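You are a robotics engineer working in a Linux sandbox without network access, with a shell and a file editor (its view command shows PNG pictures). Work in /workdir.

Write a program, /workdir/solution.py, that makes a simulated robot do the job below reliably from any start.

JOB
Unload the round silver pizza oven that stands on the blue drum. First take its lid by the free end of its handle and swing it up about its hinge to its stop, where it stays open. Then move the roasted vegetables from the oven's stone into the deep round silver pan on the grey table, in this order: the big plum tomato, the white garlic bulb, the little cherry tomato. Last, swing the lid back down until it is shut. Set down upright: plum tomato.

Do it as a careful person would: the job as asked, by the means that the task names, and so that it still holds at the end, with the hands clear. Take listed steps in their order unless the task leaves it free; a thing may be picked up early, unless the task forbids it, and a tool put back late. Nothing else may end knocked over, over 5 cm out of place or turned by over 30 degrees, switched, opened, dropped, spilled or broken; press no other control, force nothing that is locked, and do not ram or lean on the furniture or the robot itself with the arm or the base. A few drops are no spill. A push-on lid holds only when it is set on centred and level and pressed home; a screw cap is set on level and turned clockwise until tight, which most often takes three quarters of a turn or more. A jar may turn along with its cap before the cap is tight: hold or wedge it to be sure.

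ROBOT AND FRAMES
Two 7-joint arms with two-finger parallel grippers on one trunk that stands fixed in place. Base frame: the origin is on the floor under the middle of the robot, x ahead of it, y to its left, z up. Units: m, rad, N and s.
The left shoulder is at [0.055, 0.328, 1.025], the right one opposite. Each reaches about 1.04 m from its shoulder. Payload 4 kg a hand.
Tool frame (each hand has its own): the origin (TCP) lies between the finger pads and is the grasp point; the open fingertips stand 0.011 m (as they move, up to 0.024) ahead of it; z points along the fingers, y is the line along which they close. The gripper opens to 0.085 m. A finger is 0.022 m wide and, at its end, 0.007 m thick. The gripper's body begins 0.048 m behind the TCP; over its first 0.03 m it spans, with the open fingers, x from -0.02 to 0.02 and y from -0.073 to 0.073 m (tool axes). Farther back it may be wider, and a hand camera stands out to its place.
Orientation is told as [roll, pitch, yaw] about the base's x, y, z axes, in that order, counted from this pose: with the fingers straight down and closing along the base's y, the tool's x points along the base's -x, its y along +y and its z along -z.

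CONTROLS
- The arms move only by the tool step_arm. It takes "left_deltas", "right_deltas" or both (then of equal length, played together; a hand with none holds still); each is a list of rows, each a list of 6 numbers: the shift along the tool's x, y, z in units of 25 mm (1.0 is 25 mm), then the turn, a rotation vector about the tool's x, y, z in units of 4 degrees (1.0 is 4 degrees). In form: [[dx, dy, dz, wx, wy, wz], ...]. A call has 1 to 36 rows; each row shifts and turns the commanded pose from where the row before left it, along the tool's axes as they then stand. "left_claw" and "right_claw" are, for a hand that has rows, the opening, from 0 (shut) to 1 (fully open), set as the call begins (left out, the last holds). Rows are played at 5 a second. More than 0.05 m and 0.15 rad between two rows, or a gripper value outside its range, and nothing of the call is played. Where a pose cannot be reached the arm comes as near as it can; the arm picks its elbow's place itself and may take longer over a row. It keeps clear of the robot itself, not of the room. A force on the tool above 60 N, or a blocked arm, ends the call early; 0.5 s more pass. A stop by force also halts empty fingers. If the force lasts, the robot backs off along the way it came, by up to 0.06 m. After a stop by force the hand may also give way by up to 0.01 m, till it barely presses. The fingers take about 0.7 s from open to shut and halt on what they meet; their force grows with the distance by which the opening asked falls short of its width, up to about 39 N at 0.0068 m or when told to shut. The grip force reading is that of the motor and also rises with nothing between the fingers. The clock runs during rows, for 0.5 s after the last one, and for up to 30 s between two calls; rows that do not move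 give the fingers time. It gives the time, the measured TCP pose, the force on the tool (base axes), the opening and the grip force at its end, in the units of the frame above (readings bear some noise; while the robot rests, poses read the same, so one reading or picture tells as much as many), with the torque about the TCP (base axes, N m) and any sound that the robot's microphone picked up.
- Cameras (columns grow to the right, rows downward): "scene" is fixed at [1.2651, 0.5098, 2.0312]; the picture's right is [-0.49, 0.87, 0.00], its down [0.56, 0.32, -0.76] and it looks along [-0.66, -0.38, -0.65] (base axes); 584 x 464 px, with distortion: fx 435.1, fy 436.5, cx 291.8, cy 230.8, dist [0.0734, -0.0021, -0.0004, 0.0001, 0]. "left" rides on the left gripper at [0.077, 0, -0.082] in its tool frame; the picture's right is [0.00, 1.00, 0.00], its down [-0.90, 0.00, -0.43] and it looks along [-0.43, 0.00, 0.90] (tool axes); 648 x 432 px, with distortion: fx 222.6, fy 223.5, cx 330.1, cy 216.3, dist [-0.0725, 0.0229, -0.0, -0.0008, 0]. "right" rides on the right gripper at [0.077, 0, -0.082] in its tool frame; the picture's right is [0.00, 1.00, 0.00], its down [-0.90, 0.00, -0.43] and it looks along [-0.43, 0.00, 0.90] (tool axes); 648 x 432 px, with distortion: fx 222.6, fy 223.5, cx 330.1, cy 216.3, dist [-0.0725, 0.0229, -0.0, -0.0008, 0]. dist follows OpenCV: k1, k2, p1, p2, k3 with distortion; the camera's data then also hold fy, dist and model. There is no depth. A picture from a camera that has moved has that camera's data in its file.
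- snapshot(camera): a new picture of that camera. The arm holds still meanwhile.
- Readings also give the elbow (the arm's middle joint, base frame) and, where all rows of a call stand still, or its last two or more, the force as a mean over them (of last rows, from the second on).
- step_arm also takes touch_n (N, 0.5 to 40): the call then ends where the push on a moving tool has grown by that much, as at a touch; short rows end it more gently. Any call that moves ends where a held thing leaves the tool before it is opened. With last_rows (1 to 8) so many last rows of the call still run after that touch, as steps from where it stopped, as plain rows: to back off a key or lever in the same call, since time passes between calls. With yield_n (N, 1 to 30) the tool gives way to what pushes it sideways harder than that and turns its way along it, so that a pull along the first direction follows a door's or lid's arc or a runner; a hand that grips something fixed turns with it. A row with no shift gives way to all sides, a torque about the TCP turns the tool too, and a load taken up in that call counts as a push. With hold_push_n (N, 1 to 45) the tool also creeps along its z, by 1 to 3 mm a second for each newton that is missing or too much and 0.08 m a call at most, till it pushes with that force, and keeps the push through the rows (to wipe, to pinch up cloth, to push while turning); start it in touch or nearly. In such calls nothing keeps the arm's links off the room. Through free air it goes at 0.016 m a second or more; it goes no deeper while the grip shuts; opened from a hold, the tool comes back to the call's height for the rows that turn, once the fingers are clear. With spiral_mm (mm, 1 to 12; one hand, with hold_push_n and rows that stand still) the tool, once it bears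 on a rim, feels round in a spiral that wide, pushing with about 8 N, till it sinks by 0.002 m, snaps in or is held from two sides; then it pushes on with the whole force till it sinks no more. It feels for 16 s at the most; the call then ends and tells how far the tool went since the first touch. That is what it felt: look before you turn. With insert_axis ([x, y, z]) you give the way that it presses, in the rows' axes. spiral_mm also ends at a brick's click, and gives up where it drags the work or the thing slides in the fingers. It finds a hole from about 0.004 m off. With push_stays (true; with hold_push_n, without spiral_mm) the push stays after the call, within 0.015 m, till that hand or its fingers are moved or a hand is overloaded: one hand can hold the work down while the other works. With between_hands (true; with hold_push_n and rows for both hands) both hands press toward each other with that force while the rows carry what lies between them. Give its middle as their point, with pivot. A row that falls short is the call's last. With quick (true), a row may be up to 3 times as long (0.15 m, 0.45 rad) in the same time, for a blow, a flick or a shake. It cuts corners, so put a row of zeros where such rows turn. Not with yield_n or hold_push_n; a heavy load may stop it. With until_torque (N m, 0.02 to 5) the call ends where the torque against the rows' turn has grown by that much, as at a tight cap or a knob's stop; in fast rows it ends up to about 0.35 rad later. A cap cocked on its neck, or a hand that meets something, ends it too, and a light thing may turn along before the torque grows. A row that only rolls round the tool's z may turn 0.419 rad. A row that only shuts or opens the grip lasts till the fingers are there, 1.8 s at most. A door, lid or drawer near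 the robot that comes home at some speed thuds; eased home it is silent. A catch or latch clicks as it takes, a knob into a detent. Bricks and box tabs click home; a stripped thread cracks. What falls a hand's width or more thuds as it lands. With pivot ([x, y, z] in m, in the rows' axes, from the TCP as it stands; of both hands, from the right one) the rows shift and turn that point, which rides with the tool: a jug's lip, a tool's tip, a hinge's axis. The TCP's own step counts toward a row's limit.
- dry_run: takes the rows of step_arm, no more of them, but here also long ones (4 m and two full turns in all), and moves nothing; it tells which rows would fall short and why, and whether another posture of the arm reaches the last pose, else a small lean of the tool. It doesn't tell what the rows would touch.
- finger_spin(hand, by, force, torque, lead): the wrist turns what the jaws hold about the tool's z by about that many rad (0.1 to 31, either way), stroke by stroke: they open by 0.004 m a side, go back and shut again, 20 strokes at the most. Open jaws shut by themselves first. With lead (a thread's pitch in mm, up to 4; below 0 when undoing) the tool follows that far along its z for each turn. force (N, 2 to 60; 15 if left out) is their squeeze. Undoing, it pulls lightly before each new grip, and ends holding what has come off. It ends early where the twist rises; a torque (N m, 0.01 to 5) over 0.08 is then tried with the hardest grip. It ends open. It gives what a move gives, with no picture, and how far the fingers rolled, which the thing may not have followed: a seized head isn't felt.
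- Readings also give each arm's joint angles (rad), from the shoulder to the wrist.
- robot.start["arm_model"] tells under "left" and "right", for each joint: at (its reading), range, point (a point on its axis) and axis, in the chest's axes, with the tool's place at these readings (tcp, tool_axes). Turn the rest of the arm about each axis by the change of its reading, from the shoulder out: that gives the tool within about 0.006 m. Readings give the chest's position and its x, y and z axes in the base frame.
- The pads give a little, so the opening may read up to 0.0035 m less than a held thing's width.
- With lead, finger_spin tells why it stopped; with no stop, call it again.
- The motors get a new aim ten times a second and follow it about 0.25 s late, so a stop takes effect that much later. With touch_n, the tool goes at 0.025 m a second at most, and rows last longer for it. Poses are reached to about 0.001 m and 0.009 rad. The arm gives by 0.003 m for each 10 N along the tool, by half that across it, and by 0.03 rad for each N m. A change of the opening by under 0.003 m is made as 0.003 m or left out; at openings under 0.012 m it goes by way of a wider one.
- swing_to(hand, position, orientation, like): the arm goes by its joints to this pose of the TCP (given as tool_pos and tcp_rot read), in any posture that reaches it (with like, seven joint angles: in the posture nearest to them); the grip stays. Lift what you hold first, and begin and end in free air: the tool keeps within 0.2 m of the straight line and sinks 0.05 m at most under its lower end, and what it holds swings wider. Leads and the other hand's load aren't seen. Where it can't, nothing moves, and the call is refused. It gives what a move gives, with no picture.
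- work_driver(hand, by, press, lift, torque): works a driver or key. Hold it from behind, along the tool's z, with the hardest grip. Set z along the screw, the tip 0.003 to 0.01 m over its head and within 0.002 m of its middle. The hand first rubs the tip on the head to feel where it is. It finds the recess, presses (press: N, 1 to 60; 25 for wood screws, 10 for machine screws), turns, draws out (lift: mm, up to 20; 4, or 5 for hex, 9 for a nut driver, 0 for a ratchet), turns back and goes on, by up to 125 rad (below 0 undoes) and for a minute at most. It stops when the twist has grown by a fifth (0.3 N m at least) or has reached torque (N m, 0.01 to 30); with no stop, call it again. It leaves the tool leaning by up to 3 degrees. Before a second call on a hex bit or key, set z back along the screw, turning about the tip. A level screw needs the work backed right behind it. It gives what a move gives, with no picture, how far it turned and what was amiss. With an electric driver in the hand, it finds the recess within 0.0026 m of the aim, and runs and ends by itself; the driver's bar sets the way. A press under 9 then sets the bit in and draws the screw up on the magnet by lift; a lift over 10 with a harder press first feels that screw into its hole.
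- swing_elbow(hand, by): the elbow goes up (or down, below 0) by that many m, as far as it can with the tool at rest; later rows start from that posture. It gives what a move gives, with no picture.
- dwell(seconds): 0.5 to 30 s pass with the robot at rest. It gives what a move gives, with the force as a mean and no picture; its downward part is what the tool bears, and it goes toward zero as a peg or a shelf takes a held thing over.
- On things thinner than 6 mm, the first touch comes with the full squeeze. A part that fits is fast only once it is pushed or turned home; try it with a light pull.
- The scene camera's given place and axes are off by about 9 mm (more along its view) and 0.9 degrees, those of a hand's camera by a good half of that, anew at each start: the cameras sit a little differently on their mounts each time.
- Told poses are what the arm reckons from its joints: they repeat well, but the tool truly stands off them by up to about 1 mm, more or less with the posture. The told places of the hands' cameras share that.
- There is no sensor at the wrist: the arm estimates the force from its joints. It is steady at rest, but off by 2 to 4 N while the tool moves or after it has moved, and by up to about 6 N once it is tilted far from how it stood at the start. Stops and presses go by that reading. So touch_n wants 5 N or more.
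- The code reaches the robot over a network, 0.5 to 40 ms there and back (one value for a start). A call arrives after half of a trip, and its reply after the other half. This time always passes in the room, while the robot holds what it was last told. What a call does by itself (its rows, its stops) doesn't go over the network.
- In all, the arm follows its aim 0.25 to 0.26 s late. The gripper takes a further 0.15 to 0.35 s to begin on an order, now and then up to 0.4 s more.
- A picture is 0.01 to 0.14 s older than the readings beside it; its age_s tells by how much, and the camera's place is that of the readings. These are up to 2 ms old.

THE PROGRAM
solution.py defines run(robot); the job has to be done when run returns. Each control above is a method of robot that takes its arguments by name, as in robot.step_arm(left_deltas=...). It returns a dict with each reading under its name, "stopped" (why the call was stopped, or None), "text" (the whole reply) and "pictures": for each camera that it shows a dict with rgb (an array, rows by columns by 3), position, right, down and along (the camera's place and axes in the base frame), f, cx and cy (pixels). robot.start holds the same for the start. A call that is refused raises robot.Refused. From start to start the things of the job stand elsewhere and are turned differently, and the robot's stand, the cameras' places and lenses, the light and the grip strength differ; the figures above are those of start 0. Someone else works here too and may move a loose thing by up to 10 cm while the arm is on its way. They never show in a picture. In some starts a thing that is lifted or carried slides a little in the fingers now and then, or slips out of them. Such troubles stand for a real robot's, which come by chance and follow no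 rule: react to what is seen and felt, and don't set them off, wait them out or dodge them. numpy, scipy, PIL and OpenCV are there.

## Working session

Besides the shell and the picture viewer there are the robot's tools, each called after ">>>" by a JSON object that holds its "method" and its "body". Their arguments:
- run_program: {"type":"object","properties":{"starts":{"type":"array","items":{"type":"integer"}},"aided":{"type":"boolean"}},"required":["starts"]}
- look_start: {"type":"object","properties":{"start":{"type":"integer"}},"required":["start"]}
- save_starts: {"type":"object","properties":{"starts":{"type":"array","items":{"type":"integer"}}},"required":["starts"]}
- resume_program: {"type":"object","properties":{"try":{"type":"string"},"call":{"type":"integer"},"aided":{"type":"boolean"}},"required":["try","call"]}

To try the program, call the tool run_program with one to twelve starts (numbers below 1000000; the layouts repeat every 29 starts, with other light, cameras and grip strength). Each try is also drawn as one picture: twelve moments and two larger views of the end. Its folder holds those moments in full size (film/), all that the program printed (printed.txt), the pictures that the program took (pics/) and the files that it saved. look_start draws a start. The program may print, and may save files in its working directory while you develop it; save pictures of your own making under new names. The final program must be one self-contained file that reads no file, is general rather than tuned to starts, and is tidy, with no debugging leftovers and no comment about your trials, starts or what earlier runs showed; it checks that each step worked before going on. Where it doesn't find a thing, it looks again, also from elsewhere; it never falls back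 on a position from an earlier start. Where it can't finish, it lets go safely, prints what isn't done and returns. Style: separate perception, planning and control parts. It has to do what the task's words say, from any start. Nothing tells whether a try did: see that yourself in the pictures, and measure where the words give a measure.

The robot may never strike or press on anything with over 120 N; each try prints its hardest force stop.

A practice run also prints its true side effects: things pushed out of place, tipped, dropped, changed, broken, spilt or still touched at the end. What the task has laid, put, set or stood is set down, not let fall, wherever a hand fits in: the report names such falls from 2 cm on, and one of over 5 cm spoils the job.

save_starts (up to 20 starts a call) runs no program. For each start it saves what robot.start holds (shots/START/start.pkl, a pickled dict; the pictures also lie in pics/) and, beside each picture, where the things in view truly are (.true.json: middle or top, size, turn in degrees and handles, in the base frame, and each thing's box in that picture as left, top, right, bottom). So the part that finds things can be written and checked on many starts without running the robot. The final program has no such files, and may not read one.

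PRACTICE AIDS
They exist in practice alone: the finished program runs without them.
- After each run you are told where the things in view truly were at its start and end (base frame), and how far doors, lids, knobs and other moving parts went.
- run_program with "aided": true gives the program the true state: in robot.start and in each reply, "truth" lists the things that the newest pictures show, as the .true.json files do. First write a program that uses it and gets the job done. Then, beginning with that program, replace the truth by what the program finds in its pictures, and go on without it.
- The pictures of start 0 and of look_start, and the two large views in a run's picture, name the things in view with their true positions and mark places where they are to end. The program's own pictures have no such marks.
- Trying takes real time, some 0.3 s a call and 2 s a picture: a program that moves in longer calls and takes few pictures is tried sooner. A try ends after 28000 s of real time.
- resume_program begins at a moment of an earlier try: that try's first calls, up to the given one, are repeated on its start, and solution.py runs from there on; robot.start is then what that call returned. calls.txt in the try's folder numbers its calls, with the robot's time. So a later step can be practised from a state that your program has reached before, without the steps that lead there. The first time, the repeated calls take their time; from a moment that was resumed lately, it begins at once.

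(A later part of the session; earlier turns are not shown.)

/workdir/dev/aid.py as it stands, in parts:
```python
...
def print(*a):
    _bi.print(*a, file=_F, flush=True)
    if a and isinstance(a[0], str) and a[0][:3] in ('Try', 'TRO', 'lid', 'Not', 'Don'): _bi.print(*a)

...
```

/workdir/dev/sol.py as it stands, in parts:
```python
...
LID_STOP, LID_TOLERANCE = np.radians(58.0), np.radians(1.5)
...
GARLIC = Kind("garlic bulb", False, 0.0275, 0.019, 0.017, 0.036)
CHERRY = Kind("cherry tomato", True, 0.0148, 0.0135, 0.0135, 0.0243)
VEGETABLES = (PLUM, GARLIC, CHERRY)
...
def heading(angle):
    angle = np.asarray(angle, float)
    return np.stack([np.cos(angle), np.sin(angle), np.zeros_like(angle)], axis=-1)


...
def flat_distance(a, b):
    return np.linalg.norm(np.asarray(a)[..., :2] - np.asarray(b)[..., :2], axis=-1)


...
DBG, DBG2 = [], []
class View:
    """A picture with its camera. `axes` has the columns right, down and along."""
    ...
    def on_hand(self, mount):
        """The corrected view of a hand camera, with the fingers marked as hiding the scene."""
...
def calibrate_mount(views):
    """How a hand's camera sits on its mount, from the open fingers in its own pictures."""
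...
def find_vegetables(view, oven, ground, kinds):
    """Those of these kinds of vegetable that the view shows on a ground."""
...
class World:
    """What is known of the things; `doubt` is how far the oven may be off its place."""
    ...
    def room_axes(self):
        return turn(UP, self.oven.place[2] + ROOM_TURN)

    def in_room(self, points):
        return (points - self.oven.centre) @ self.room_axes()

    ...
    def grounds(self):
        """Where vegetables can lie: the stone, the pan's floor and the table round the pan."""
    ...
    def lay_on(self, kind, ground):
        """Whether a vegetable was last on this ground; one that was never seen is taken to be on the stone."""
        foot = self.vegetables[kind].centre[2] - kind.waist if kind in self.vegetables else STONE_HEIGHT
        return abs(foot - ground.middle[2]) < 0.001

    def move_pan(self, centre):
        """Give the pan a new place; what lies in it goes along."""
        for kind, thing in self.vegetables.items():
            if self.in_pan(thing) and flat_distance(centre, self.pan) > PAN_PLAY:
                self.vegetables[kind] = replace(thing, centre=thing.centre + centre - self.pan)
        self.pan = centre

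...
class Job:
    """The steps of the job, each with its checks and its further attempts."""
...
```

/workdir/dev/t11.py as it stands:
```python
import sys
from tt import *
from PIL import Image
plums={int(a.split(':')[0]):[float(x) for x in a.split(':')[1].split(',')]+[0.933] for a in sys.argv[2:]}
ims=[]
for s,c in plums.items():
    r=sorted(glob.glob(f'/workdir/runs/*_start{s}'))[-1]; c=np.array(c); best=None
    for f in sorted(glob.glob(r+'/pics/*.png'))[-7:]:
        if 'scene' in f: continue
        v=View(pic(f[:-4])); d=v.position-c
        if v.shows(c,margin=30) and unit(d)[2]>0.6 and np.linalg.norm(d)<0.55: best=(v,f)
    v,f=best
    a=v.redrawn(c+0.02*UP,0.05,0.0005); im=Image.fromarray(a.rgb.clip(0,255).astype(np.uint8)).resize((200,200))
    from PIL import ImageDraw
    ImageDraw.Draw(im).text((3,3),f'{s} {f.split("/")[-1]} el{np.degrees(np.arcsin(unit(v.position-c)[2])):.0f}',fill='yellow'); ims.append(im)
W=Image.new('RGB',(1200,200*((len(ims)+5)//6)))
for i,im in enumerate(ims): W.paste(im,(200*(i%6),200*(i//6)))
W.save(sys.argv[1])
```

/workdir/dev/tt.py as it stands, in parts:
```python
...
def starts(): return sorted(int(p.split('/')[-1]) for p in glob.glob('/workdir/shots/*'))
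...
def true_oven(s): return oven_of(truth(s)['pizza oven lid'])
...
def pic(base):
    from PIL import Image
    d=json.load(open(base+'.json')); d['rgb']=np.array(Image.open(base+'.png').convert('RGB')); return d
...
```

View /tmp/plums1.png

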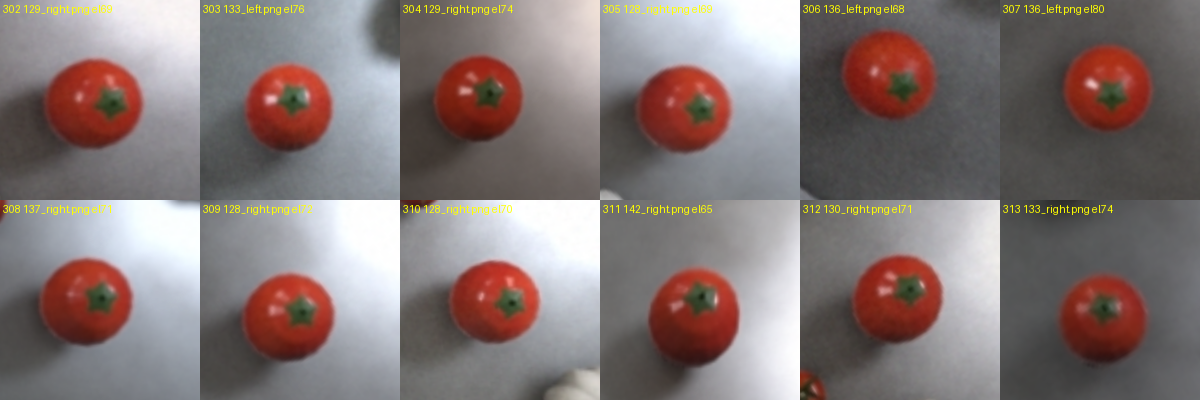

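>>> {"method": "run_program", "body": {"starts": [314,315,316,317,318,322,328,351]}}

```text
start 314: the program ran to its end; ended at 302 s after 151 calls; force stops 0; side effects: none; picture: runs/032_start314/film.png
truly, at the start (base frame, m): pizza oven lid middle [0.665, -0.189, 1.183], turned to -0.0 degrees (shut 0.0, open 58.0); deep pizza pan middle [0.68, 0.268, 0.92], turned -79.0 degrees; oven thermometer needle middle [0.453, -0.076, 0.928], turned to 13.0 degrees (shut 0.0, open 250.0); oven gas knob middle [0.582, -0.561, 0.949], turned to -0.0 degrees (shut 0.0, open 180.0); slicer carriage middle [0.684, 0.564, 1.09], slid to 0.0 (shut 0.0, open 0.13); crumpled paper towel middle [0.665, -0.468, 0.872], its own corners [[0.614, -0.435, 0.869], [0.607, -0.486, 0.869], [0.715, -0.502, 0.869], [0.723, -0.451, 0.868]], 99% lying open; slicer gauge plate middle [0.63, 0.683, 1.069], slid to 0.0 (shut 0.0, open 0.008)
truly, at the end (base frame, m): pizza oven lid middle [0.665, -0.189, 1.183], turned to -0.0 degrees (shut 0.0, open 58.0); plum tomato middle [0.593, 0.229, 0.933]; deep pizza pan middle [0.68, 0.268, 0.92], turned -79.0 degrees; garlic bulb middle [0.722, 0.201, 0.935], turned 177.0 degrees; cherry tomato middle [0.713, 0.296, 0.923], turned -153.0 degrees; extractor pull cord middle [-0.26, -0.56, 1.412], slid to -0.0 (shut 0.0, open 0.012)
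truly, parts that move: pizza oven lid turns from 0 (shut) to 58 (open) degrees: -0 at the start, -0 to 58 on the way, -0 at the end; oven thermometer needle turns from 0 (shut) to 250 (open) degrees: 13 at the start, 13 to 13 on the way, 13 at the end; oven gas knob turns from 0 (shut) to 180 (open) degrees: -0 at the start, -0 to -0 on the way, -0 at the end; slicer carriage slides from 0 (shut) to 130 (open) mm: 0 at the start, 0 to 0 on the way, 0 at the end; slicer gauge plate slides from 0 (shut) to 8 (open) mm: 0 at the start, 0 to 0 on the way, 0 at the end; oven igniter key slides from 0 (shut) to 3 (open) mm: -0 at the start, -0 to -0 on the way, -0 at the end; slicer thickness knob turns from 0 (shut) to 180 (open) degrees: 0 at the start, 0 to 0 on the way, 0 at the end; slicer food pusher slides from 0 (shut) to 150 (open) mm: -0 at the start, -0 to -0 on the way, -0 at the end
Done: the vegetables are in the pan and the lid is shut.

start 315: the program ran to its end; ended at 259 s after 138 calls; force stops 0; side effects: none; picture: runs/032_start315/film.png
truly, at the start (base frame, m): pizza oven lid middle [0.665, -0.239, 1.183], turned to -0.0 degrees (shut 0.0, open 58.0); deep pizza pan middle [0.661, 0.209, 0.92], turned -139.0 degrees; oven thermometer needle middle [0.453, -0.126, 0.928], turned to 13.0 degrees (shut 0.0, open 250.0); slicer carriage middle [0.684, 0.514, 1.09], slid to 0.0 (shut 0.0, open 0.13); oven gas knob middle [0.582, -0.611, 0.949], turned to -0.0 degrees (shut 0.0, open 180.0); slicer gauge plate middle [0.63, 0.633, 1.069], slid to 0.0 (shut 0.0, open 0.008); crumpled paper towel middle [0.665, -0.518, 0.872], its own corners [[0.614, -0.485, 0.869], [0.607, -0.536, 0.869], [0.715, -0.552, 0.869], [0.723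, -0.501, 0.868]], 99% lying open; slicer thickness knob middle [0.615, 0.693, 1.011], turned to 0.0 degrees (shut 0.0, open 180.0)
truly, at the end (base frame, m): pizza oven lid middle [0.665, -0.239, 1.183], turned to -0.0 degrees (shut 0.0, open 58.0); plum tomato middle [0.653, 0.203, 0.933]; deep pizza pan middle [0.661, 0.209, 0.92], turned -139.0 degrees; garlic bulb middle [0.597, 0.13, 0.935], turned 142.0 degrees; cherry tomato middle [0.59, 0.258, 0.923], turned -32.0 degrees; extractor pull cord middle [-0.26, -0.61, 1.412], slid to -0.0 (shut 0.0, open 0.012)
truly, parts that move: pizza oven lid turns from 0 (shut) to 58 (open) degrees: -0 at the start, -0 to 58 on the way, -0 at the end; oven thermometer needle turns from 0 (shut) to 250 (open) degrees: 13 at the start, 13 to 13 on the way, 13 at the end; slicer carriage slides from 0 (shut) to 130 (open) mm: 0 at the start, 0 to 0 on the way, 0 at the end; oven gas knob turns from 0 (shut) to 180 (open) degrees: -0 at the start, -0 to -0 on the way, -0 at the end; slicer gauge plate slides from 0 (shut) to 8 (open) mm: 0 at the start, 0 to 0 on the way, 0 at the end; slicer thickness knob turns from 0 (shut) to 180 (open) degrees: 0 at the start, 0 to 0 on the way, 0 at the end; oven igniter key slides from 0 (shut) to 3 (open) mm: -0 at the start, -0 to -0 on the way, -0 at the end; slicer food pusher slides from 0 (shut) to 150 (open) mm: -0 at the start, -0 to -0 on the way, -0 at the end
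Done: the vegetables are in the pan and the lid is shut.

start 316: the program ran to its end; ended at 249 s after 133 calls; force stops 0; side effects: none; picture: runs/032_start316/film.png
truly, at the start (base frame, m): pizza oven lid middle [0.336, -0.675, 1.183], turned to -0.0 degrees (shut 0.0, open 58.0); deep pizza pan middle [0.636, -0.359, 0.92], turned 65.0 degrees; oven gas knob middle [0.015, -0.879, 0.949], turned to -0.0 degrees (shut 0.0, open 180.0); crumpled paper towel middle [0.139, -0.872, 0.872], its own corners [[0.127, -0.813, 0.869], [0.086, -0.843, 0.869], [0.151, -0.932, 0.869], [0.192, -0.901, 0.868]], 99% lying open
truly, at the end (base frame, m): pizza oven lid middle [0.336, -0.675, 1.183], turned to -0.0 degrees (shut 0.0, open 58.0); plum tomato middle [0.638, -0.372, 0.933]; deep pizza pan middle [0.636, -0.359, 0.92], turned 65.0 degrees; garlic bulb middle [0.552, -0.32, 0.935], turned 58.0 degrees; cherry tomato middle [0.66, -0.271, 0.923], turned 45.0 degrees
truly, parts that move: pizza oven lid turns from 0 (shut) to 58 (open) degrees: -0 at the start, -0 to 58 on the way, -0 at the end; oven gas knob turns from 0 (shut) to 180 (open) degrees: -0 at the start, -0 to -0 on the way, -0 at the end; oven igniter key slides from 0 (shut) to 3 (open) mm: -0 at the start, -0 to -0 on the way, -0 at the end; slicer carriage slides from 0 (shut) to 130 (open) mm: 0 at the start, 0 to 0 on the way, 0 at the end; slicer food pusher slides from 0 (shut) to 150 (open) mm: -0 at the start, -0 to -0 on the way, -0 at the end; slicer gauge plate slides from 0 (shut) to 8 (open) mm: 0 at the start, 0 to 0 on the way, 0 at the end; oven thermometer needle turns from 0 (shut) to 250 (open) degrees: 13 at the start, 13 to 13 on the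 way, 13 at the end
Done: the vegetables are in the pan and the lid is shut.

start 317: the program ran to its end; ended at 272 s after 139 calls; force stops 0; side effects: none; picture: runs/032_start317/film.png
truly, at the start (base frame, m): pizza oven lid middle [0.665, -0.239, 1.183], turned to -0.0 degrees (shut 0.0, open 58.0); deep pizza pan middle [0.63, 0.2, 0.92], turned 170.0 degrees; oven thermometer needle middle [0.453, -0.126, 0.928], turned to 13.0 degrees (shut 0.0, open 250.0); slicer carriage middle [0.684, 0.514, 1.09], slid to 0.0 (shut 0.0, open 0.13); oven gas knob middle [0.582, -0.611, 0.949], turned to -0.0 degrees (shut 0.0, open 180.0); slicer gauge plate middle [0.63, 0.633, 1.069], slid to 0.0 (shut 0.0, open 0.008); slicer food pusher middle [0.714, 0.583, 1.102], slid to -0.0 (shut 0.0, open 0.15); crumpled paper towel middle [0.665, -0.518, 0.872], its own corners [[0.614, -0.485, 0.869], [0.607, -0.536, 0.869], [0.715, -0.552, 0.869], [0.723, -0.501, 0.868]], 99% lying open; slicer thickness knob middle [0.615, 0.693, 1.011], turned to 0.0 degrees (shut 0.0, open 180.0)
truly, at the end (base frame, m): pizza oven lid middle [0.665, -0.239, 1.183], turned to -0.0 degrees (shut 0.0, open 58.0); plum tomato middle [0.585, 0.152, 0.933]; deep pizza pan middle [0.63, 0.2, 0.92], turned 170.0 degrees; garlic bulb middle [0.562, 0.275, 0.935], turned -117.0 degrees; cherry tomato middle [0.718, 0.182, 0.923], turned -163.0 degrees; slicer gauge plate middle [0.63, 0.633, 1.069], slid to 0.0 (shut 0.0, open 0.008)
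truly, parts that move: pizza oven lid turns from 0 (shut) to 58 (open) degrees: -0 at the start, -0 to 58 on the way, -0 at the end; oven thermometer needle turns from 0 (shut) to 250 (open) degrees: 13 at the start, 13 to 13 on the way, 13 at the end; slicer carriage slides from 0 (shut) to 130 (open) mm: 0 at the start, 0 to 0 on the way, 0 at the end; oven gas knob turns from 0 (shut) to 180 (open) degrees: -0 at the start, -0 to -0 on the way, -0 at the end; slicer gauge plate slides from 0 (shut) to 8 (open) mm: 0 at the start, 0 to 0 on the way, 0 at the end; slicer food pusher slides from 0 (shut) to 150 (open) mm: -0 at the start, -0 to -0 on the way, -0 at the end; slicer thickness knob turns from 0 (shut) to 180 (open) degrees: 0 at the start, 0 to 0 on the way, 0 at the end; oven igniter key slides from 0 (shut) to 3 (open) mm: -0 at the start, -0 to -0 on the way, -0 at the end
Done: the vegetables are in the pan and the lid is shut.

start 318: the program ran to its end; ended at 269 s after 138 calls; force stops 0; side effects: none; picture: runs/032_start318/film.png
truly, at the start (base frame, m): pizza oven lid middle [0.615, -0.289, 1.183], turned to -0.0 degrees (shut 0.0, open 58.0); deep pizza pan middle [0.602, 0.244, 0.92], turned 179.0 degrees; slicer carriage middle [0.634, 0.464, 1.09], slid to 0.0 (shut 0.0, open 0.13); slicer gauge plate middle [0.58, 0.583, 1.069], slid to 0.0 (shut 0.0, open 0.008); oven gas knob middle [0.532, -0.661, 0.949], turned to -0.0 degrees (shut 0.0, open 180.0); slicer food pusher middle [0.664, 0.533, 1.102], slid to -0.0 (shut 0.0, open 0.15); slicer thickness knob middle [0.565, 0.643, 1.011], turned to 0.0 degrees (shut 0.0, open 180.0); crumpled paper towel middle [0.615, -0.568, 0.872], its own corners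 [[0.564, -0.535, 0.869], [0.557, -0.586, 0.869], [0.665, -0.602, 0.869], [0.673, -0.551, 0.868]], 99% lying open; deli slicer frame middle [0.656, 0.587, 1.069], turned -90.0 degrees
truly, at the end (base frame, m): pizza oven lid middle [0.615, -0.289, 1.183], turned to -0.0 degrees (shut 0.0, open 58.0); plum tomato middle [0.597, 0.218, 0.933]; deep pizza pan middle [0.602, 0.244, 0.92], turned 179.0 degrees; garlic bulb middle [0.507, 0.242, 0.935], turned 35.0 degrees; cherry tomato middle [0.546, 0.157, 0.923], turned 94.0 degrees; slicer gauge plate middle [0.58, 0.583, 1.069], slid to 0.0 (shut 0.0, open 0.008); slicer carriage middle [0.634, 0.464, 1.09], slid to 0.0 (shut 0.0, open 0.13); slicer food pusher middle [0.664, 0.533, 1.102], slid to -0.0 (shut 0.0, open 0.15); extractor pull cord middle [-0.31, -0.66, 1.412], slid to -0.0 (shut 0.0, open 0.012); deli slicer frame middle [0.656, 0.587, 1.069], turned -90.0 degrees
truly, parts that move: pizza oven lid turns from 0 (shut) to 58 (open) degrees: -0 at the start, -0 to 58 on the way, -0 at the end; slicer carriage slides from 0 (shut) to 130 (open) mm: 0 at the start, 0 to 0 on the way, 0 at the end; slicer gauge plate slides from 0 (shut) to 8 (open) mm: 0 at the start, 0 to 0 on the way, 0 at the end; oven gas knob turns from 0 (shut) to 180 (open) degrees: -0 at the start, -0 to -0 on the way, -0 at the end; slicer food pusher slides from 0 (shut) to 150 (open) mm: -0 at the start, -0 to -0 on the way, -0 at the end; slicer thickness knob turns from 0 (shut) to 180 (open) degrees: 0 at the start, 0 to 0 on the way, 0 at the end; oven igniter key slides from 0 (shut) to 3 (open) mm: -0 at the start, -0 to -0 on the way, -0 at the end; oven thermometer needle turns from 0 (shut) to 250 (open) degrees: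 13 at the start, 13 to 13 on the way, 13 at the end
Done: the vegetables are in the pan and the lid is shut.

start 322: the program ran to its end; ended at 297 s after 152 calls; force stops 0; side effects: none; picture: runs/032_start322/film.png
truly, at the start (base frame, m): pizza oven lid middle [0.835, 0.139, 1.183], turned to -0.0 degrees (shut 0.0, open 58.0); deep pizza pan middle [0.897, -0.252, 0.92], turned 139.0 degrees; round kitchen scale middle [0.398, -0.388, 1.07], turned 90.0 degrees; tall oregano tin middle [0.382, -0.238, 1.104], turned 110.0 degrees; shortening tub middle [0.365, 0.295, 1.168], turned 60.0 degrees; potato straws bag middle [0.433, -0.537, 1.061]; black padded pouch middle [0.431, -0.131, 1.067]; plastic tag middle [0.559, -0.377, 0.909], turned 65.0 degrees; white coffee thermos middle [0.321, -0.138, 1.175], turned 170.0 degrees; blue bag roll middle [0.305, -0.551, 1.079], turned 91.0 degrees; thermos cap middle [0.318, -0.152, 1.296], turned 170.0 degrees; can opener key middle [0.401, -0.635, 1.079], turned to 0.0 degrees (shut 0.0, open 360.0); can opener middle [0.393, -0.687, 1.058], turned 82.0 degrees; yeast jar middle [0.398, 0.018, 1.115], turned 150.0 degrees; annatto jar middle [0.398, 0.018, 1.246], turned 60.0 degrees; slicer carriage middle [0.816, -0.614, 1.09], slid to 0.0 (shut 0.0, open 0.13)
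truly, at the end (base frame, m): pizza oven lid middle [0.835, 0.139, 1.183], turned to -0.0 degrees (shut 0.0, open 58.0); plum tomato middle [0.87, -0.247, 0.933]; deep pizza pan middle [0.897, -0.252, 0.92], turned 139.0 degrees; garlic bulb middle [0.815, -0.302, 0.935], turned -55.0 degrees; cherry tomato middle [0.811, -0.198, 0.923], turned 146.0 degrees; shortening tub middle [0.365, 0.295, 1.168], turned 60.0 degrees; blue bag roll middle [0.305, -0.551, 1.079], turned 91.0 degrees; can opener key middle [0.401, -0.635, 1.079], turned to 0.0 degrees (shut 0.0, open 360.0); can opener middle [0.393, -0.687, 1.058], turned 82.0 degrees; margarine tub middle [0.35, -0.822, 1.109], turned 100.0 degrees; potato straws bag middle [0.433, -0.537, 1.061]; round kitchen scale middle [0.398, -0.388, 1.07], turned 90.0 degrees; annatto jar middle [0.398, 0.018, 1.246], turned 60.0 degrees
truly, parts that move: pizza oven lid turns from 0 (shut) to 58 (open) degrees: -0 at the start, -0 to 58 on the way, -0 at the end; can opener key turns from 0 (shut) to 360 (open) degrees: 0 at the start, 0 to 0 on the way, 0 at the end; slicer carriage slides from 0 (shut) to 130 (open) mm: 0 at the start, 0 to 0 on the way, 0 at the end; slicer food pusher slides from 0 (shut) to 150 (open) mm: -0 at the start, -0 to -0 on the way, -0 at the end; slicer gauge plate slides from 0 (shut) to 8 (open) mm: 0 at the start, 0 to 0 on the way, 0 at the end
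Done: the vegetables are in the pan and the lid is shut.

start 328: the program ran to its end; ended at 319 s after 152 calls; force stops 0; side effects: none; picture: runs/032_start328/film.png
truly, at the start (base frame, m): pizza oven lid middle [0.852, -0.053, 1.183], turned to -0.0 degrees (shut 0.0, open 58.0); deep pizza pan middle [0.586, 0.258, 0.92], turned -131.0 degrees; slicer carriage middle [0.333, 0.493, 1.09], slid to 0.0 (shut 0.0, open 0.13); slicer food pusher middle [0.304, 0.564, 1.102], slid to -0.0 (shut 0.0, open 0.15); slicer gauge plate middle [0.211, 0.54, 1.069], slid to 0.0 (shut 0.0, open 0.008); deli slicer frame middle [0.261, 0.596, 1.069], turned -45.0 degrees; oven igniter key middle [0.637, -0.124, 1.026], slid to -0.0 (shut 0.0, open 0.003); plastic tag middle [0.545, 0.644, 0.909], turned -70.0 degrees
truly, at the end (base frame, m): pizza oven lid middle [0.852, -0.053, 1.183], turned to -0.0 degrees (shut 0.0, open 58.0); plum tomato middle [0.587, 0.254, 0.933]; deep pizza pan middle [0.586, 0.258, 0.92], turned -131.0 degrees; garlic bulb middle [0.503, 0.21, 0.935], turned 116.0 degrees; cherry tomato middle [0.647, 0.175, 0.923], turned 156.0 degrees; slicer gauge plate middle [0.211, 0.54, 1.069], slid to 0.0 (shut 0.0, open 0.008); slicer food pusher middle [0.304, 0.564, 1.102], slid to -0.0 (shut 0.0, open 0.15)
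truly, parts that move: pizza oven lid turns from 0 (shut) to 58 (open) degrees: -0 at the start, -0 to 58 on the way, -0 at the end; slicer carriage slides from 0 (shut) to 130 (open) mm: 0 at the start, 0 to 0 on the way, 0 at the end; slicer food pusher slides from 0 (shut) to 150 (open) mm: -0 at the start, -0 to -0 on the way, -0 at the end; slicer gauge plate slides from 0 (shut) to 8 (open) mm: 0 at the start, 0 to 0 on the way, 0 at the end; oven igniter key slides from 0 (shut) to 3 (open) mm: -0 at the start, -0 to -0 on the way, -0 at the end; oven thermometer needle turns from 0 (shut) to 250 (open) degrees: 13 at the start, 13 to 13 on the way, 13 at the end; oven gas knob turns from 0 (shut) to 180 (open) degrees: -0 at the start, -0 to -0 on the way, -0 at the end
Done: the vegetables are in the pan and the lid is shut.

start 351: the program ran to its end; ended at 307 s after 149 calls; force stops 0; side effects: none; picture: runs/032_start351/film.png
truly, at the start (base frame, m): pizza oven lid middle [0.835, 0.139, 1.183], turned to -0.0 degrees (shut 0.0, open 58.0); deep pizza pan middle [0.897, -0.252, 0.92], turned 139.0 degrees; round kitchen scale middle [0.398, -0.388, 1.07], turned 90.0 degrees; tall oregano tin middle [0.382, -0.238, 1.104], turned 110.0 degrees; shortening tub middle [0.365, 0.295, 1.168], turned 60.0 degrees; potato straws bag middle [0.433, -0.537, 1.061]; black padded pouch middle [0.431, -0.131, 1.067]; plastic tag middle [0.559, -0.377, 0.909], turned 65.0 degrees; white coffee thermos middle [0.321, -0.138, 1.175], turned 170.0 degrees; thermos cap middle [0.318, -0.152, 1.296], turned 170.0 degrees; yeast jar middle [0.398, 0.018, 1.115], turned 150.0 degrees; annatto jar middle [0.398, 0.018, 1.246], turned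 60.0 degrees; slicer carriage middle [0.816, -0.614, 1.09], slid to 0.0 (shut 0.0, open 0.13)
truly, at the end (base frame, m): pizza oven lid middle [0.835, 0.139, 1.183], turned to -0.0 degrees (shut 0.0, open 58.0); plum tomato middle [0.861, -0.266, 0.933]; deep pizza pan middle [0.897, -0.252, 0.92], turned 139.0 degrees; garlic bulb middle [0.792, -0.23, 0.935], turned -94.0 degrees; cherry tomato middle [0.832, -0.323, 0.923], turned 152.0 degrees; blue bag roll middle [0.305, -0.551, 1.079], turned 91.0 degrees; margarine tub middle [0.35, -0.822, 1.109], turned 100.0 degrees; can opener middle [0.393, -0.687, 1.058], turned 82.0 degrees; shortening tub middle [0.365, 0.295, 1.168], turned 60.0 degrees
truly, parts that move: pizza oven lid turns from 0 (shut) to 58 (open) degrees: -0 at the start, -0 to 58 on the way, -0 at the end; slicer carriage slides from 0 (shut) to 130 (open) mm: 0 at the start, 0 to 0 on the way, 0 at the end; slicer food pusher slides from 0 (shut) to 150 (open) mm: -0 at the start, -0 to -0 on the way, -0 at the end; oven igniter key slides from 0 (shut) to 3 (open) mm: -0 at the start, -0 to -0 on the way, -0 at the end; slicer gauge plate slides from 0 (shut) to 8 (open) mm: 0 at the start, 0 to 0 on the way, 0 at the end
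Done: the vegetables are in the pan and the lid is shut.
```

```bash
cd /workdir/dev; cmp final.py ../solution.py && echo same; python3 t11.py /tmp/plums2.png 314:0.593,0.229 315:0.653,0.203 316:0.638,-0.372 317:0.585,0.152 318:0.597,0.218 322:0.87,-0.247 328:0.587,0.254 351:0.861,-0.266; for r in ../runs/032*; do echo $r $(grep -c snapshot $r/calls.txt) $(grep -c swing_to $r/calls.txt) $(grep -c dwell $r/calls.txt); done; cp final.py /workdir/dev_bak2/final_20of20.py
```

```text
same
../runs/032_start314 24 41 6
../runs/032_start315 24 27 5
../runs/032_start316 24 24 6
../runs/032_start317 25 28 5
../runs/032_start318 24 28 5
../runs/032_start322 24 37 6
../runs/032_start328 25 44 5
../runs/032_start351 24 35 5
```

View /tmp/plums2.png

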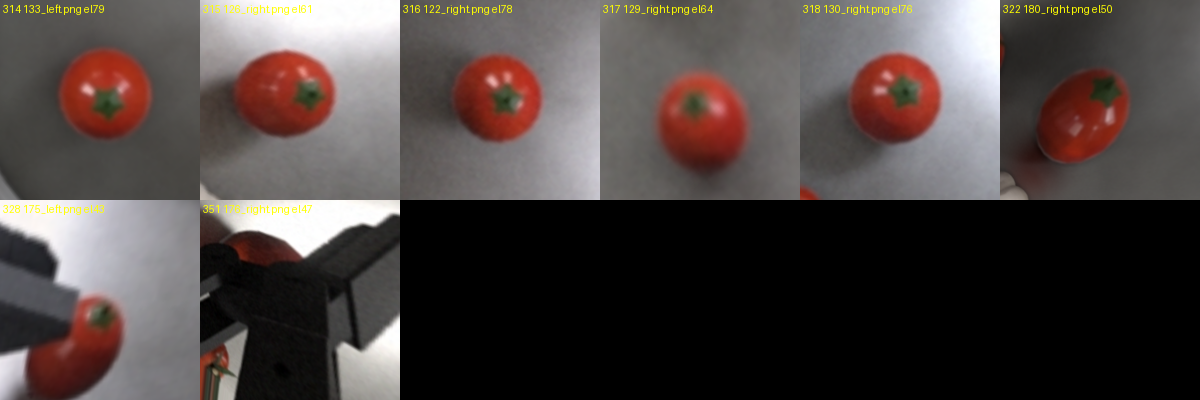

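View /workdir/runs/032_start351/film.png

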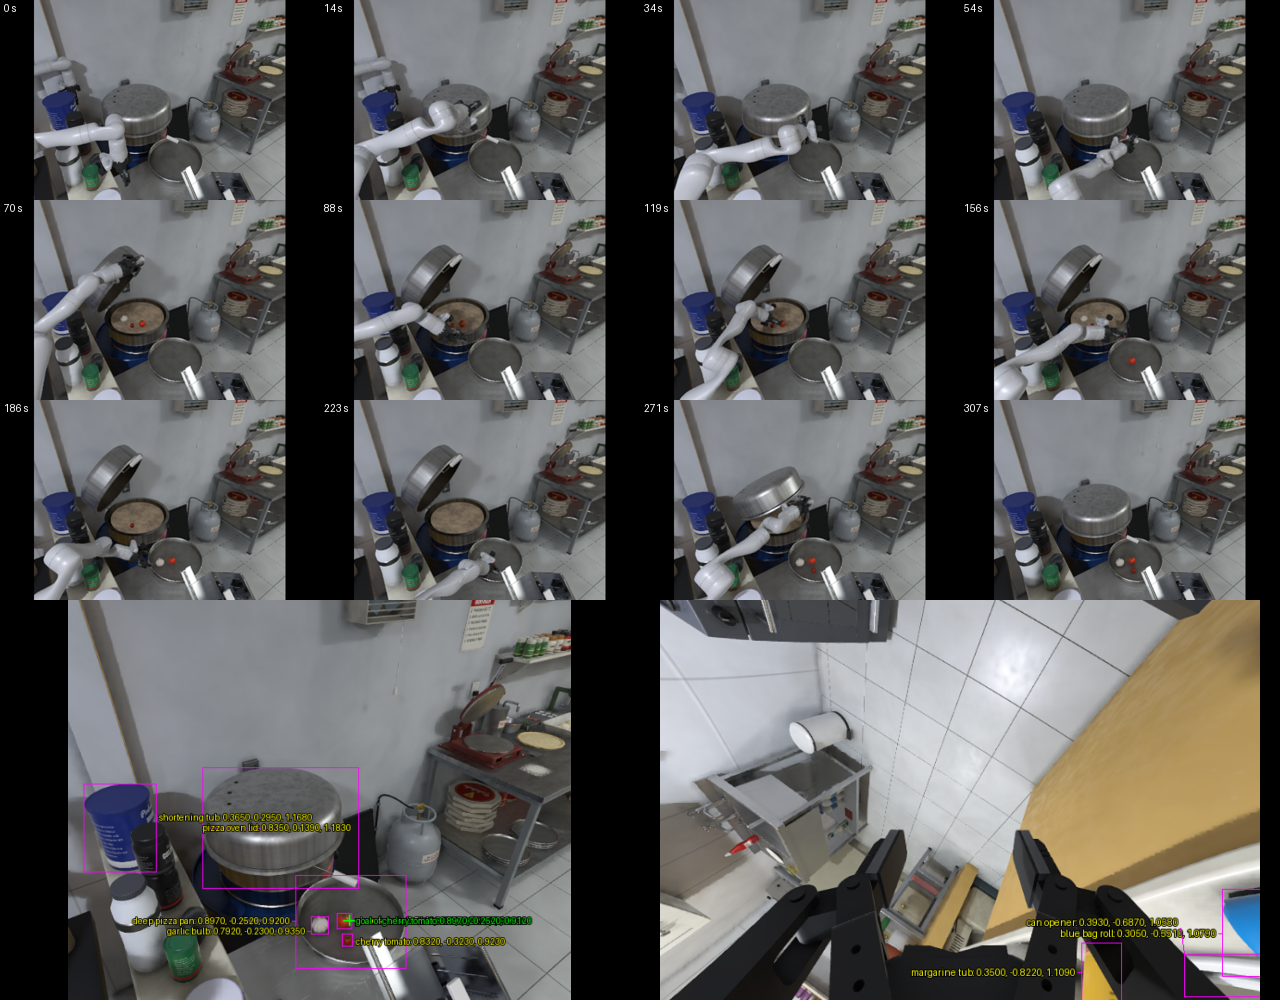

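```bash
cd /workdir/dev; for s in 315 317 328; do echo $s $(awk '{printf "%s", substr($4,1,2)=="sn"?"P":($4=="swing_to"?"w":($4=="dwell"?"d":"."))}' ../runs/032_start$s/calls.txt); done; sed -i 's/unit(d)\[2\]>0.6 and/unit(d)[2]>0.78 and/' t11.py; python3 t11.py /tmp/plums3.png 322:0.87,-0.247 328:0.587,0.254 351:0.861,-0.266; tail -3 ../runs/032_start317/calls.txt
```

```text
315 PwPww.wwwwww.P...d...................Pw.PwPww.P..P.d..P.P...Pwww.P..P.d..P.P...Pww.P..P.d..P.P...Pw.Pwww.P...d.....................Pwwwww
317 PwPwww.wwww.P...d...................Pw.PwPw.P..P.d..P.P...Pwwww.P..P.d..P.P...Pww.P..P.d..P.P...Pww.PwPww.P...d.....................Pwwwwww
328 P..wPwwwwwww.P...d...................Pww.PwPw.P..P.d..P.P...PwwwwwwwwwwwPwP..P.d..P.P...Pwww.P..P.d..P.P...Pw.Pwwwwwwwww.P...d..................Pwwwwwww
137 267.6 s swing_to
138 270.6 s swing_to
139 272.4 s swing_to
```

View /tmp/plums3.png

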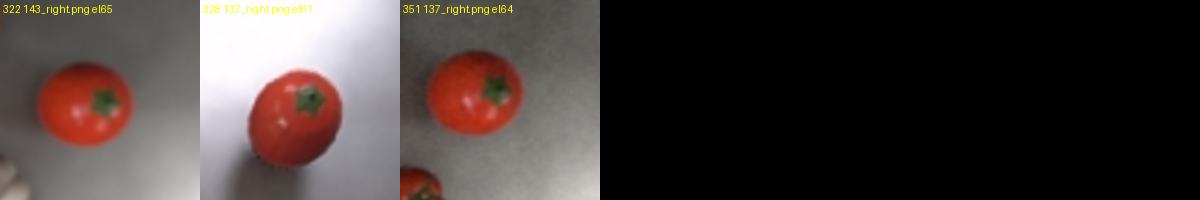

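```bash
cd /workdir/dev; cat > t12.py <<'E'
import sys
from tt import *
import sol
for s in sys.argv[1:]:
    r=sorted(glob.glob(f'/workdir/runs/*_start{s}'))[-1]; o=true_oven([x for x in starts() if x%29==int(s)%29][0])
    mounts={h:calibrate_mount([View(pic(f'{r}/pics/000_{h}'))]) for h in ('left','right')} if glob.glob(f'{r}/pics/000_left.png') else None
    W=World(o,lid_angle=LID_STOP,pan=np.zeros(3)); print('start',s)
    for f in sorted(glob.glob(r+'/pics/*.png')):
        n,h=f.split('/')[-1][:-4].split('_')
        if h=='scene' or not 35<int(n)<125: continue
        v=View(pic(f[:-4]),0.085).on_hand(mounts[h] if mounts else np.zeros(6))
        sol.DBG2[:]=[]; seen=find_vegetables(v,o,W.grounds()[0],list(VEGETABLES))
        if seen: print(n,h,'eye',v.position.round(2),{k.name[:4]:(c[:2].round(3).tolist(),round(float(sc),2)) for k,sc,c in sol.DBG2 if k in seen})
E
python3 t12.py 328
```

```text
start 328
053 left eye [0.51 0.3  1.39] {'plum': ([0.858, 0.064], 0.9), 'cher': ([0.85, -0.028], 0.71)}
056 left eye [0.64 0.14 1.39] {'plum': ([0.859, 0.064], 0.91), 'cher': ([0.851, -0.028], 0.67), 'garl': ([0.795, -0.193], 1.12)}
060 left eye [0.79 0.08 1.25] {'plum': ([0.857, 0.064], 0.96), 'cher': ([0.852, -0.029], 0.71), 'garl': ([0.798, -0.181], 0.86)}
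064 left eye [0.85 0.07 1.19] {'plum': ([0.857, 0.064], 1.0), 'cher': ([0.852, -0.029], 0.71)}
093 right eye [ 0.77 -0.17  1.25] {'cher': ([0.852, -0.027], 0.64), 'garl': ([0.793, -0.192], 1.52)}
096 right eye [ 0.77 -0.2   1.25] {'cher': ([0.849, -0.032], 0.65), 'garl': ([0.791, -0.19], 1.43)}
099 right eye [ 0.81 -0.19  1.17] {'cher': ([0.848, -0.035], 0.7), 'garl': ([0.792, -0.191], 1.47)}
118 right eye [ 0.79 -0.07  1.24] {'cher': ([0.851, -0.029], 0.83)}
122 right eye [ 0.84 -0.03  1.18] {'cher': ([0.85, -0.029], 0.95)}
```

```bash
cd /workdir/dev; cat > inject2.py <<'E'

# ---- development only: stale beliefs, as after someone has moved a thing ----
_stale = set(); _blind = {'pan': False, 'veg': None}
def _false_place(world, kind):
    c = world.vegetables[kind].centre; best = None
    for a in np.arange(0, 6.28, 0.3):
        p = c + 0.08 * heading(a)
        room = min([flat_distance(p, t.centre) for t in world.vegetables.values()])
        if flat_distance(p, world.oven.centre) < 0.15 and room > 0.075:
            score = -np.linalg.norm(p[:2])
            if best is None or score > best[0]: best = (score, p)
    return c if best is None else best[1]
_pick = Job.pick_up
def _p(self, kind):
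    w = self.world
    if kind not in _stale:
        _stale.add(kind)
        if kind is GARLIC:
            w.move_pan(w.pan + 0.09 * w.room_axes() @ np.array([0.6 * np.sign(0.05 - w.in_room(w.pan)[0]), 0.8, 0.0])); _blind['pan'] = True
            print('TROUBLE stale pan', w.pan)
        else:
            p = _false_place(w, kind); print('TROUBLE stale', kind.name, w.vegetables[kind].centre, p)
            w.vegetables[kind] = replace(w.vegetables[kind], centre=p)
            if kind is CHERRY: _blind['veg'] = kind
    return _pick(self, kind)
Job.pick_up = _p
_survey = Job.survey
def _s(self, view, held=None, lost=None):
    if held is not None: _blind['pan'] = False
    if _blind['pan']:
        w = self.world; seen = find_vegetables(view, w.oven, w.grounds()[0], [k for k in VEGETABLES if w.lay_on(k, w.grounds()[0])])
        w.vegetables.update(seen); return seen
    if _blind['veg'] is not None:
        k = _blind['veg']; _blind['veg'] = None; return {k: self.world.vegetables[k]}
    return _survey(self, view, held, lost)
Job.survey = _s
E
cat sol.py aid.py inject2.py > ../solution.py; python3 -m py_compile ../solution.py; rm -rf ../__pycache__
```

```text
(no output)
```

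>>> {"method": "run_program", "body": {"starts": [1,7,61], "aided": true}}

```text
start 1: the program ran to its end; ended at 500 s after 229 calls; force stops 0; side effects: none; picture: runs/033_start1/film.png
truly, at the start (base frame, m): pizza oven lid middle [0.615, -0.189, 1.183], turned to -0.0 degrees (shut 0.0, open 58.0); deep pizza pan middle [0.646, 0.255, 0.92], turned -176.0 degrees; oven gas knob middle [0.532, -0.561, 0.949], turned to -0.0 degrees (shut 0.0, open 180.0); crumpled paper towel middle [0.615, -0.468, 0.872], its own corners [[0.564, -0.435, 0.869], [0.557, -0.486, 0.869], [0.665, -0.502, 0.869], [0.673, -0.451, 0.868]], 99% lying open; slicer carriage middle [0.634, 0.564, 1.09], slid to 0.0 (shut 0.0, open 0.13); slicer gauge plate middle [0.58, 0.683, 1.069], slid to 0.0 (shut 0.0, open 0.008); slicer food pusher middle [0.664, 0.633, 1.102], slid to -0.0 (shut 0.0, open 0.15)
truly, at the end (base frame, m): pizza oven lid middle [0.615, -0.189, 1.183], turned to -0.0 degrees (shut 0.0, open 58.0); plum tomato middle [0.631, 0.232, 0.933]; deep pizza pan middle [0.646, 0.255, 0.92], turned -176.0 degrees; garlic bulb middle [0.866, 0.42, 0.922], turned -52.0 degrees; cherry tomato middle [0.638, 0.326, 0.923], turned 60.0 degrees; extractor pull cord middle [-0.31, -0.56, 1.412], slid to -0.0 (shut 0.0, open 0.012)
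truly, parts that move: pizza oven lid turns from 0 (shut) to 58 (open) degrees: -0 at the start, -0 to 58 on the way, -0 at the end; oven gas knob turns from 0 (shut) to 180 (open) degrees: -0 at the start, -0 to -0 on the way, -0 at the end; slicer carriage slides from 0 (shut) to 130 (open) mm: 0 at the start, 0 to 0 on the way, 0 at the end; slicer gauge plate slides from 0 (shut) to 8 (open) mm: 0 at the start, 0 to 0 on the way, 0 at the end; slicer food pusher slides from 0 (shut) to 150 (open) mm: -0 at the start, -0 to -0 on the way, -0 at the end; oven igniter key slides from 0 (shut) to 3 (open) mm: -0 at the start, -0 to -0 on the way, -0 at the end; extractor pull cord slides from 0 (shut) to 12 (open) mm: -0 at the start, -0 to -0 on the way, -0 at the end
TROUBLE stale plum tomato [ 0.691 -0.144  1.068] [ 0.612 -0.156  1.068]
TROUBLE stale pan [0.699 0.322 0.936]
Trying the garlic bulb again: the garlic bulb is not to be seen
Not done: moving the garlic bulb into the pan (the garlic bulb is not to be seen).
TROUBLE stale cherry tomato [ 0.566 -0.073  1.058] [ 0.508 -0.128  1.058]
Trying the cherry tomato again: it is not between the fingers

start 7: the program ran to its end; ended at 309 s after 161 calls; force stops 0; side effects: none; picture: runs/033_start7/film.png
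truly, at the start (base frame, m): pizza oven lid middle [0.615, -0.289, 1.183], turned to -0.0 degrees (shut 0.0, open 58.0); deep pizza pan middle [0.575, 0.131, 0.92], turned 92.0 degrees; slicer carriage middle [0.634, 0.464, 1.09], slid to 0.0 (shut 0.0, open 0.13); slicer gauge plate middle [0.58, 0.583, 1.069], slid to 0.0 (shut 0.0, open 0.008); oven gas knob middle [0.532, -0.661, 0.949], turned to -0.0 degrees (shut 0.0, open 180.0); slicer thickness knob middle [0.565, 0.643, 1.011], turned to 0.0 degrees (shut 0.0, open 180.0); crumpled paper towel middle [0.615, -0.568, 0.872], its own corners [[0.564, -0.535, 0.869], [0.557, -0.586, 0.869], [0.665, -0.602, 0.869], [0.673, -0.551, 0.868]], 99% lying open; deli slicer frame middle [0.656, 0.587, 1.069], turned -90.0 degrees
truly, at the end (base frame, m): pizza oven lid middle [0.615, -0.289, 1.183], turned to -0.0 degrees (shut 0.0, open 58.0); plum tomato middle [0.557, 0.132, 0.933]; deep pizza pan middle [0.575, 0.131, 0.92], turned 92.0 degrees; garlic bulb middle [0.495, 0.059, 0.935], turned 168.0 degrees; cherry tomato middle [0.656, 0.071, 0.923], turned 120.0 degrees; extractor pull cord middle [-0.31, -0.66, 1.412], slid to -0.0 (shut 0.0, open 0.012); slicer carriage middle [0.634, 0.464, 1.09], slid to 0.0 (shut 0.0, open 0.13)
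truly, parts that move: pizza oven lid turns from 0 (shut) to 58 (open) degrees: -0 at the start, -0 to 58 on the way, -0 at the end; slicer carriage slides from 0 (shut) to 130 (open) mm: 0 at the start, 0 to 0 on the way, 0 at the end; slicer gauge plate slides from 0 (shut) to 8 (open) mm: 0 at the start, 0 to 0 on the way, 0 at the end; oven gas knob turns from 0 (shut) to 180 (open) degrees: -0 at the start, -0 to -0 on the way, -0 at the end; slicer thickness knob turns from 0 (shut) to 180 (open) degrees: 0 at the start, 0 to 0 on the way, 0 at the end; slicer food pusher slides from 0 (shut) to 150 (open) mm: -0 at the start, -0 to -0 on the way, -0 at the end; oven igniter key slides from 0 (shut) to 3 (open) mm: -0 at the start, -0 to -0 on the way, -0 at the end; extractor pull cord slides from 0 (shut) to 12 (open) mm: -0 at the start, -0 to -0 on the way, -0 at the end
TROUBLE refused 11 swing_to [ 0.164 -0.068 -0.059  1.698  1.264  1.667 -1.698] [ 0.548  0.224 -0.22   1.626  1.986  1.697 -1.538] the robot refused swing_to: it found no way there; nothing moved
TROUBLE refused 13 swing_to [ 0.642  0.148 -0.007  1.763  1.621  1.571 -2.129] [ 1.245  0.463 -0.26   1.639  2.084  1.698 -1.661] the robot refused swing_to: it found no way there; nothing moved
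TROUBLE stale plum tomato [ 0.77  -0.216  1.068] [ 0.691 -0.205  1.068]
TROUBLE stale pan [0.624 0.199 0.936]
TROUBLE stale cherry tomato [ 0.477 -0.407  1.058] [ 0.483 -0.327  1.058]
Trying the cherry tomato again: it is not between the fingers
Done: the vegetables are in the pan and the lid is shut.

start 61: the program ran to its end; ended at 322 s after 158 calls; force stops 0; side effects: none; picture: runs/033_start61/film.png
truly, at the start (base frame, m): pizza oven lid middle [0.835, 0.139, 1.183], turned to -0.0 degrees (shut 0.0, open 58.0); deep pizza pan middle [0.897, -0.252, 0.92], turned 139.0 degrees; round kitchen scale middle [0.398, -0.388, 1.07], turned 90.0 degrees; tall oregano tin middle [0.382, -0.238, 1.104], turned 110.0 degrees; shortening tub middle [0.365, 0.295, 1.168], turned 60.0 degrees; potato straws bag middle [0.433, -0.537, 1.061]; black padded pouch middle [0.431, -0.131, 1.067]; plastic tag middle [0.559, -0.377, 0.909], turned 65.0 degrees; white coffee thermos middle [0.321, -0.138, 1.175], turned 170.0 degrees; blue bag roll middle [0.305, -0.551, 1.079], turned 91.0 degrees; thermos cap middle [0.318, -0.152, 1.296], turned 170.0 degrees; can opener key middle [0.401, -0.635, 1.079], turned to 0.0 degrees (shut 0.0, open 360.0); can opener middle [0.393, -0.687, 1.058], turned 82.0 degrees; yeast jar middle [0.398, 0.018, 1.115], turned 150.0 degrees; annatto jar middle [0.398, 0.018, 1.246], turned 60.0 degrees; slicer carriage middle [0.816, -0.614, 1.09], slid to 0.0 (shut 0.0, open 0.13)
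truly, at the end (base frame, m): pizza oven lid middle [0.835, 0.139, 1.183], turned to -0.0 degrees (shut 0.0, open 58.0); plum tomato middle [0.875, -0.268, 0.933]; deep pizza pan middle [0.897, -0.252, 0.92], turned 139.0 degrees; garlic bulb middle [0.834, -0.175, 0.935], turned -51.0 degrees; cherry tomato middle [0.792, -0.258, 0.923], turned 128.0 degrees; blue bag roll middle [0.305, -0.551, 1.079], turned 91.0 degrees; shortening tub middle [0.365, 0.295, 1.168], turned 60.0 degrees; round kitchen scale middle [0.398, -0.388, 1.07], turned 90.0 degrees; can opener key middle [0.401, -0.635, 1.079], turned to 0.0 degrees (shut 0.0, open 360.0); potato straws bag middle [0.433, -0.537, 1.061]; can opener middle [0.393, -0.687, 1.058], turned 82.0 degrees; tall oregano tin middle [0.382, -0.238, 1.104], turned 110.0 degrees; thermos cap middle [0.318, -0.152, 1.296], turned 170.0 degrees; margarine tub middle [0.35, -0.822, 1.109], turned 100.0 degrees; white coffee thermos middle [0.321, -0.138, 1.175], turned 170.0 degrees
truly, parts that move: pizza oven lid turns from 0 (shut) to 58 (open) degrees: -0 at the start, -0 to 58 on the way, -0 at the end; can opener key turns from 0 (shut) to 360 (open) degrees: 0 at the start, 0 to 0 on the way, 0 at the end; slicer carriage slides from 0 (shut) to 130 (open) mm: 0 at the start, 0 to 0 on the way, 0 at the end; oven igniter key slides from 0 (shut) to 3 (open) mm: -0 at the start, -0 to -0 on the way, -0 at the end; slicer gauge plate slides from 0 (shut) to 8 (open) mm: 0 at the start, 0 to 0 on the way, 0 at the end; oven gas knob turns from 0 (shut) to 180 (open) degrees: -0 at the start, -0 to -0 on the way, -0 at the end
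TROUBLE stale plum tomato [0.805 0.023 1.068] [0.811 0.103 1.068]
Trying the plum tomato again: no arm finds a way to the plum tomato
TROUBLE stale pan [ 0.841 -0.323  0.936]
TROUBLE stale cherry tomato [0.743 0.056 1.058] [0.702 0.125 1.058]
Trying the cherry tomato again: it is not between the fingers
Done: the vegetables are in the pan and the lid is shut.
```

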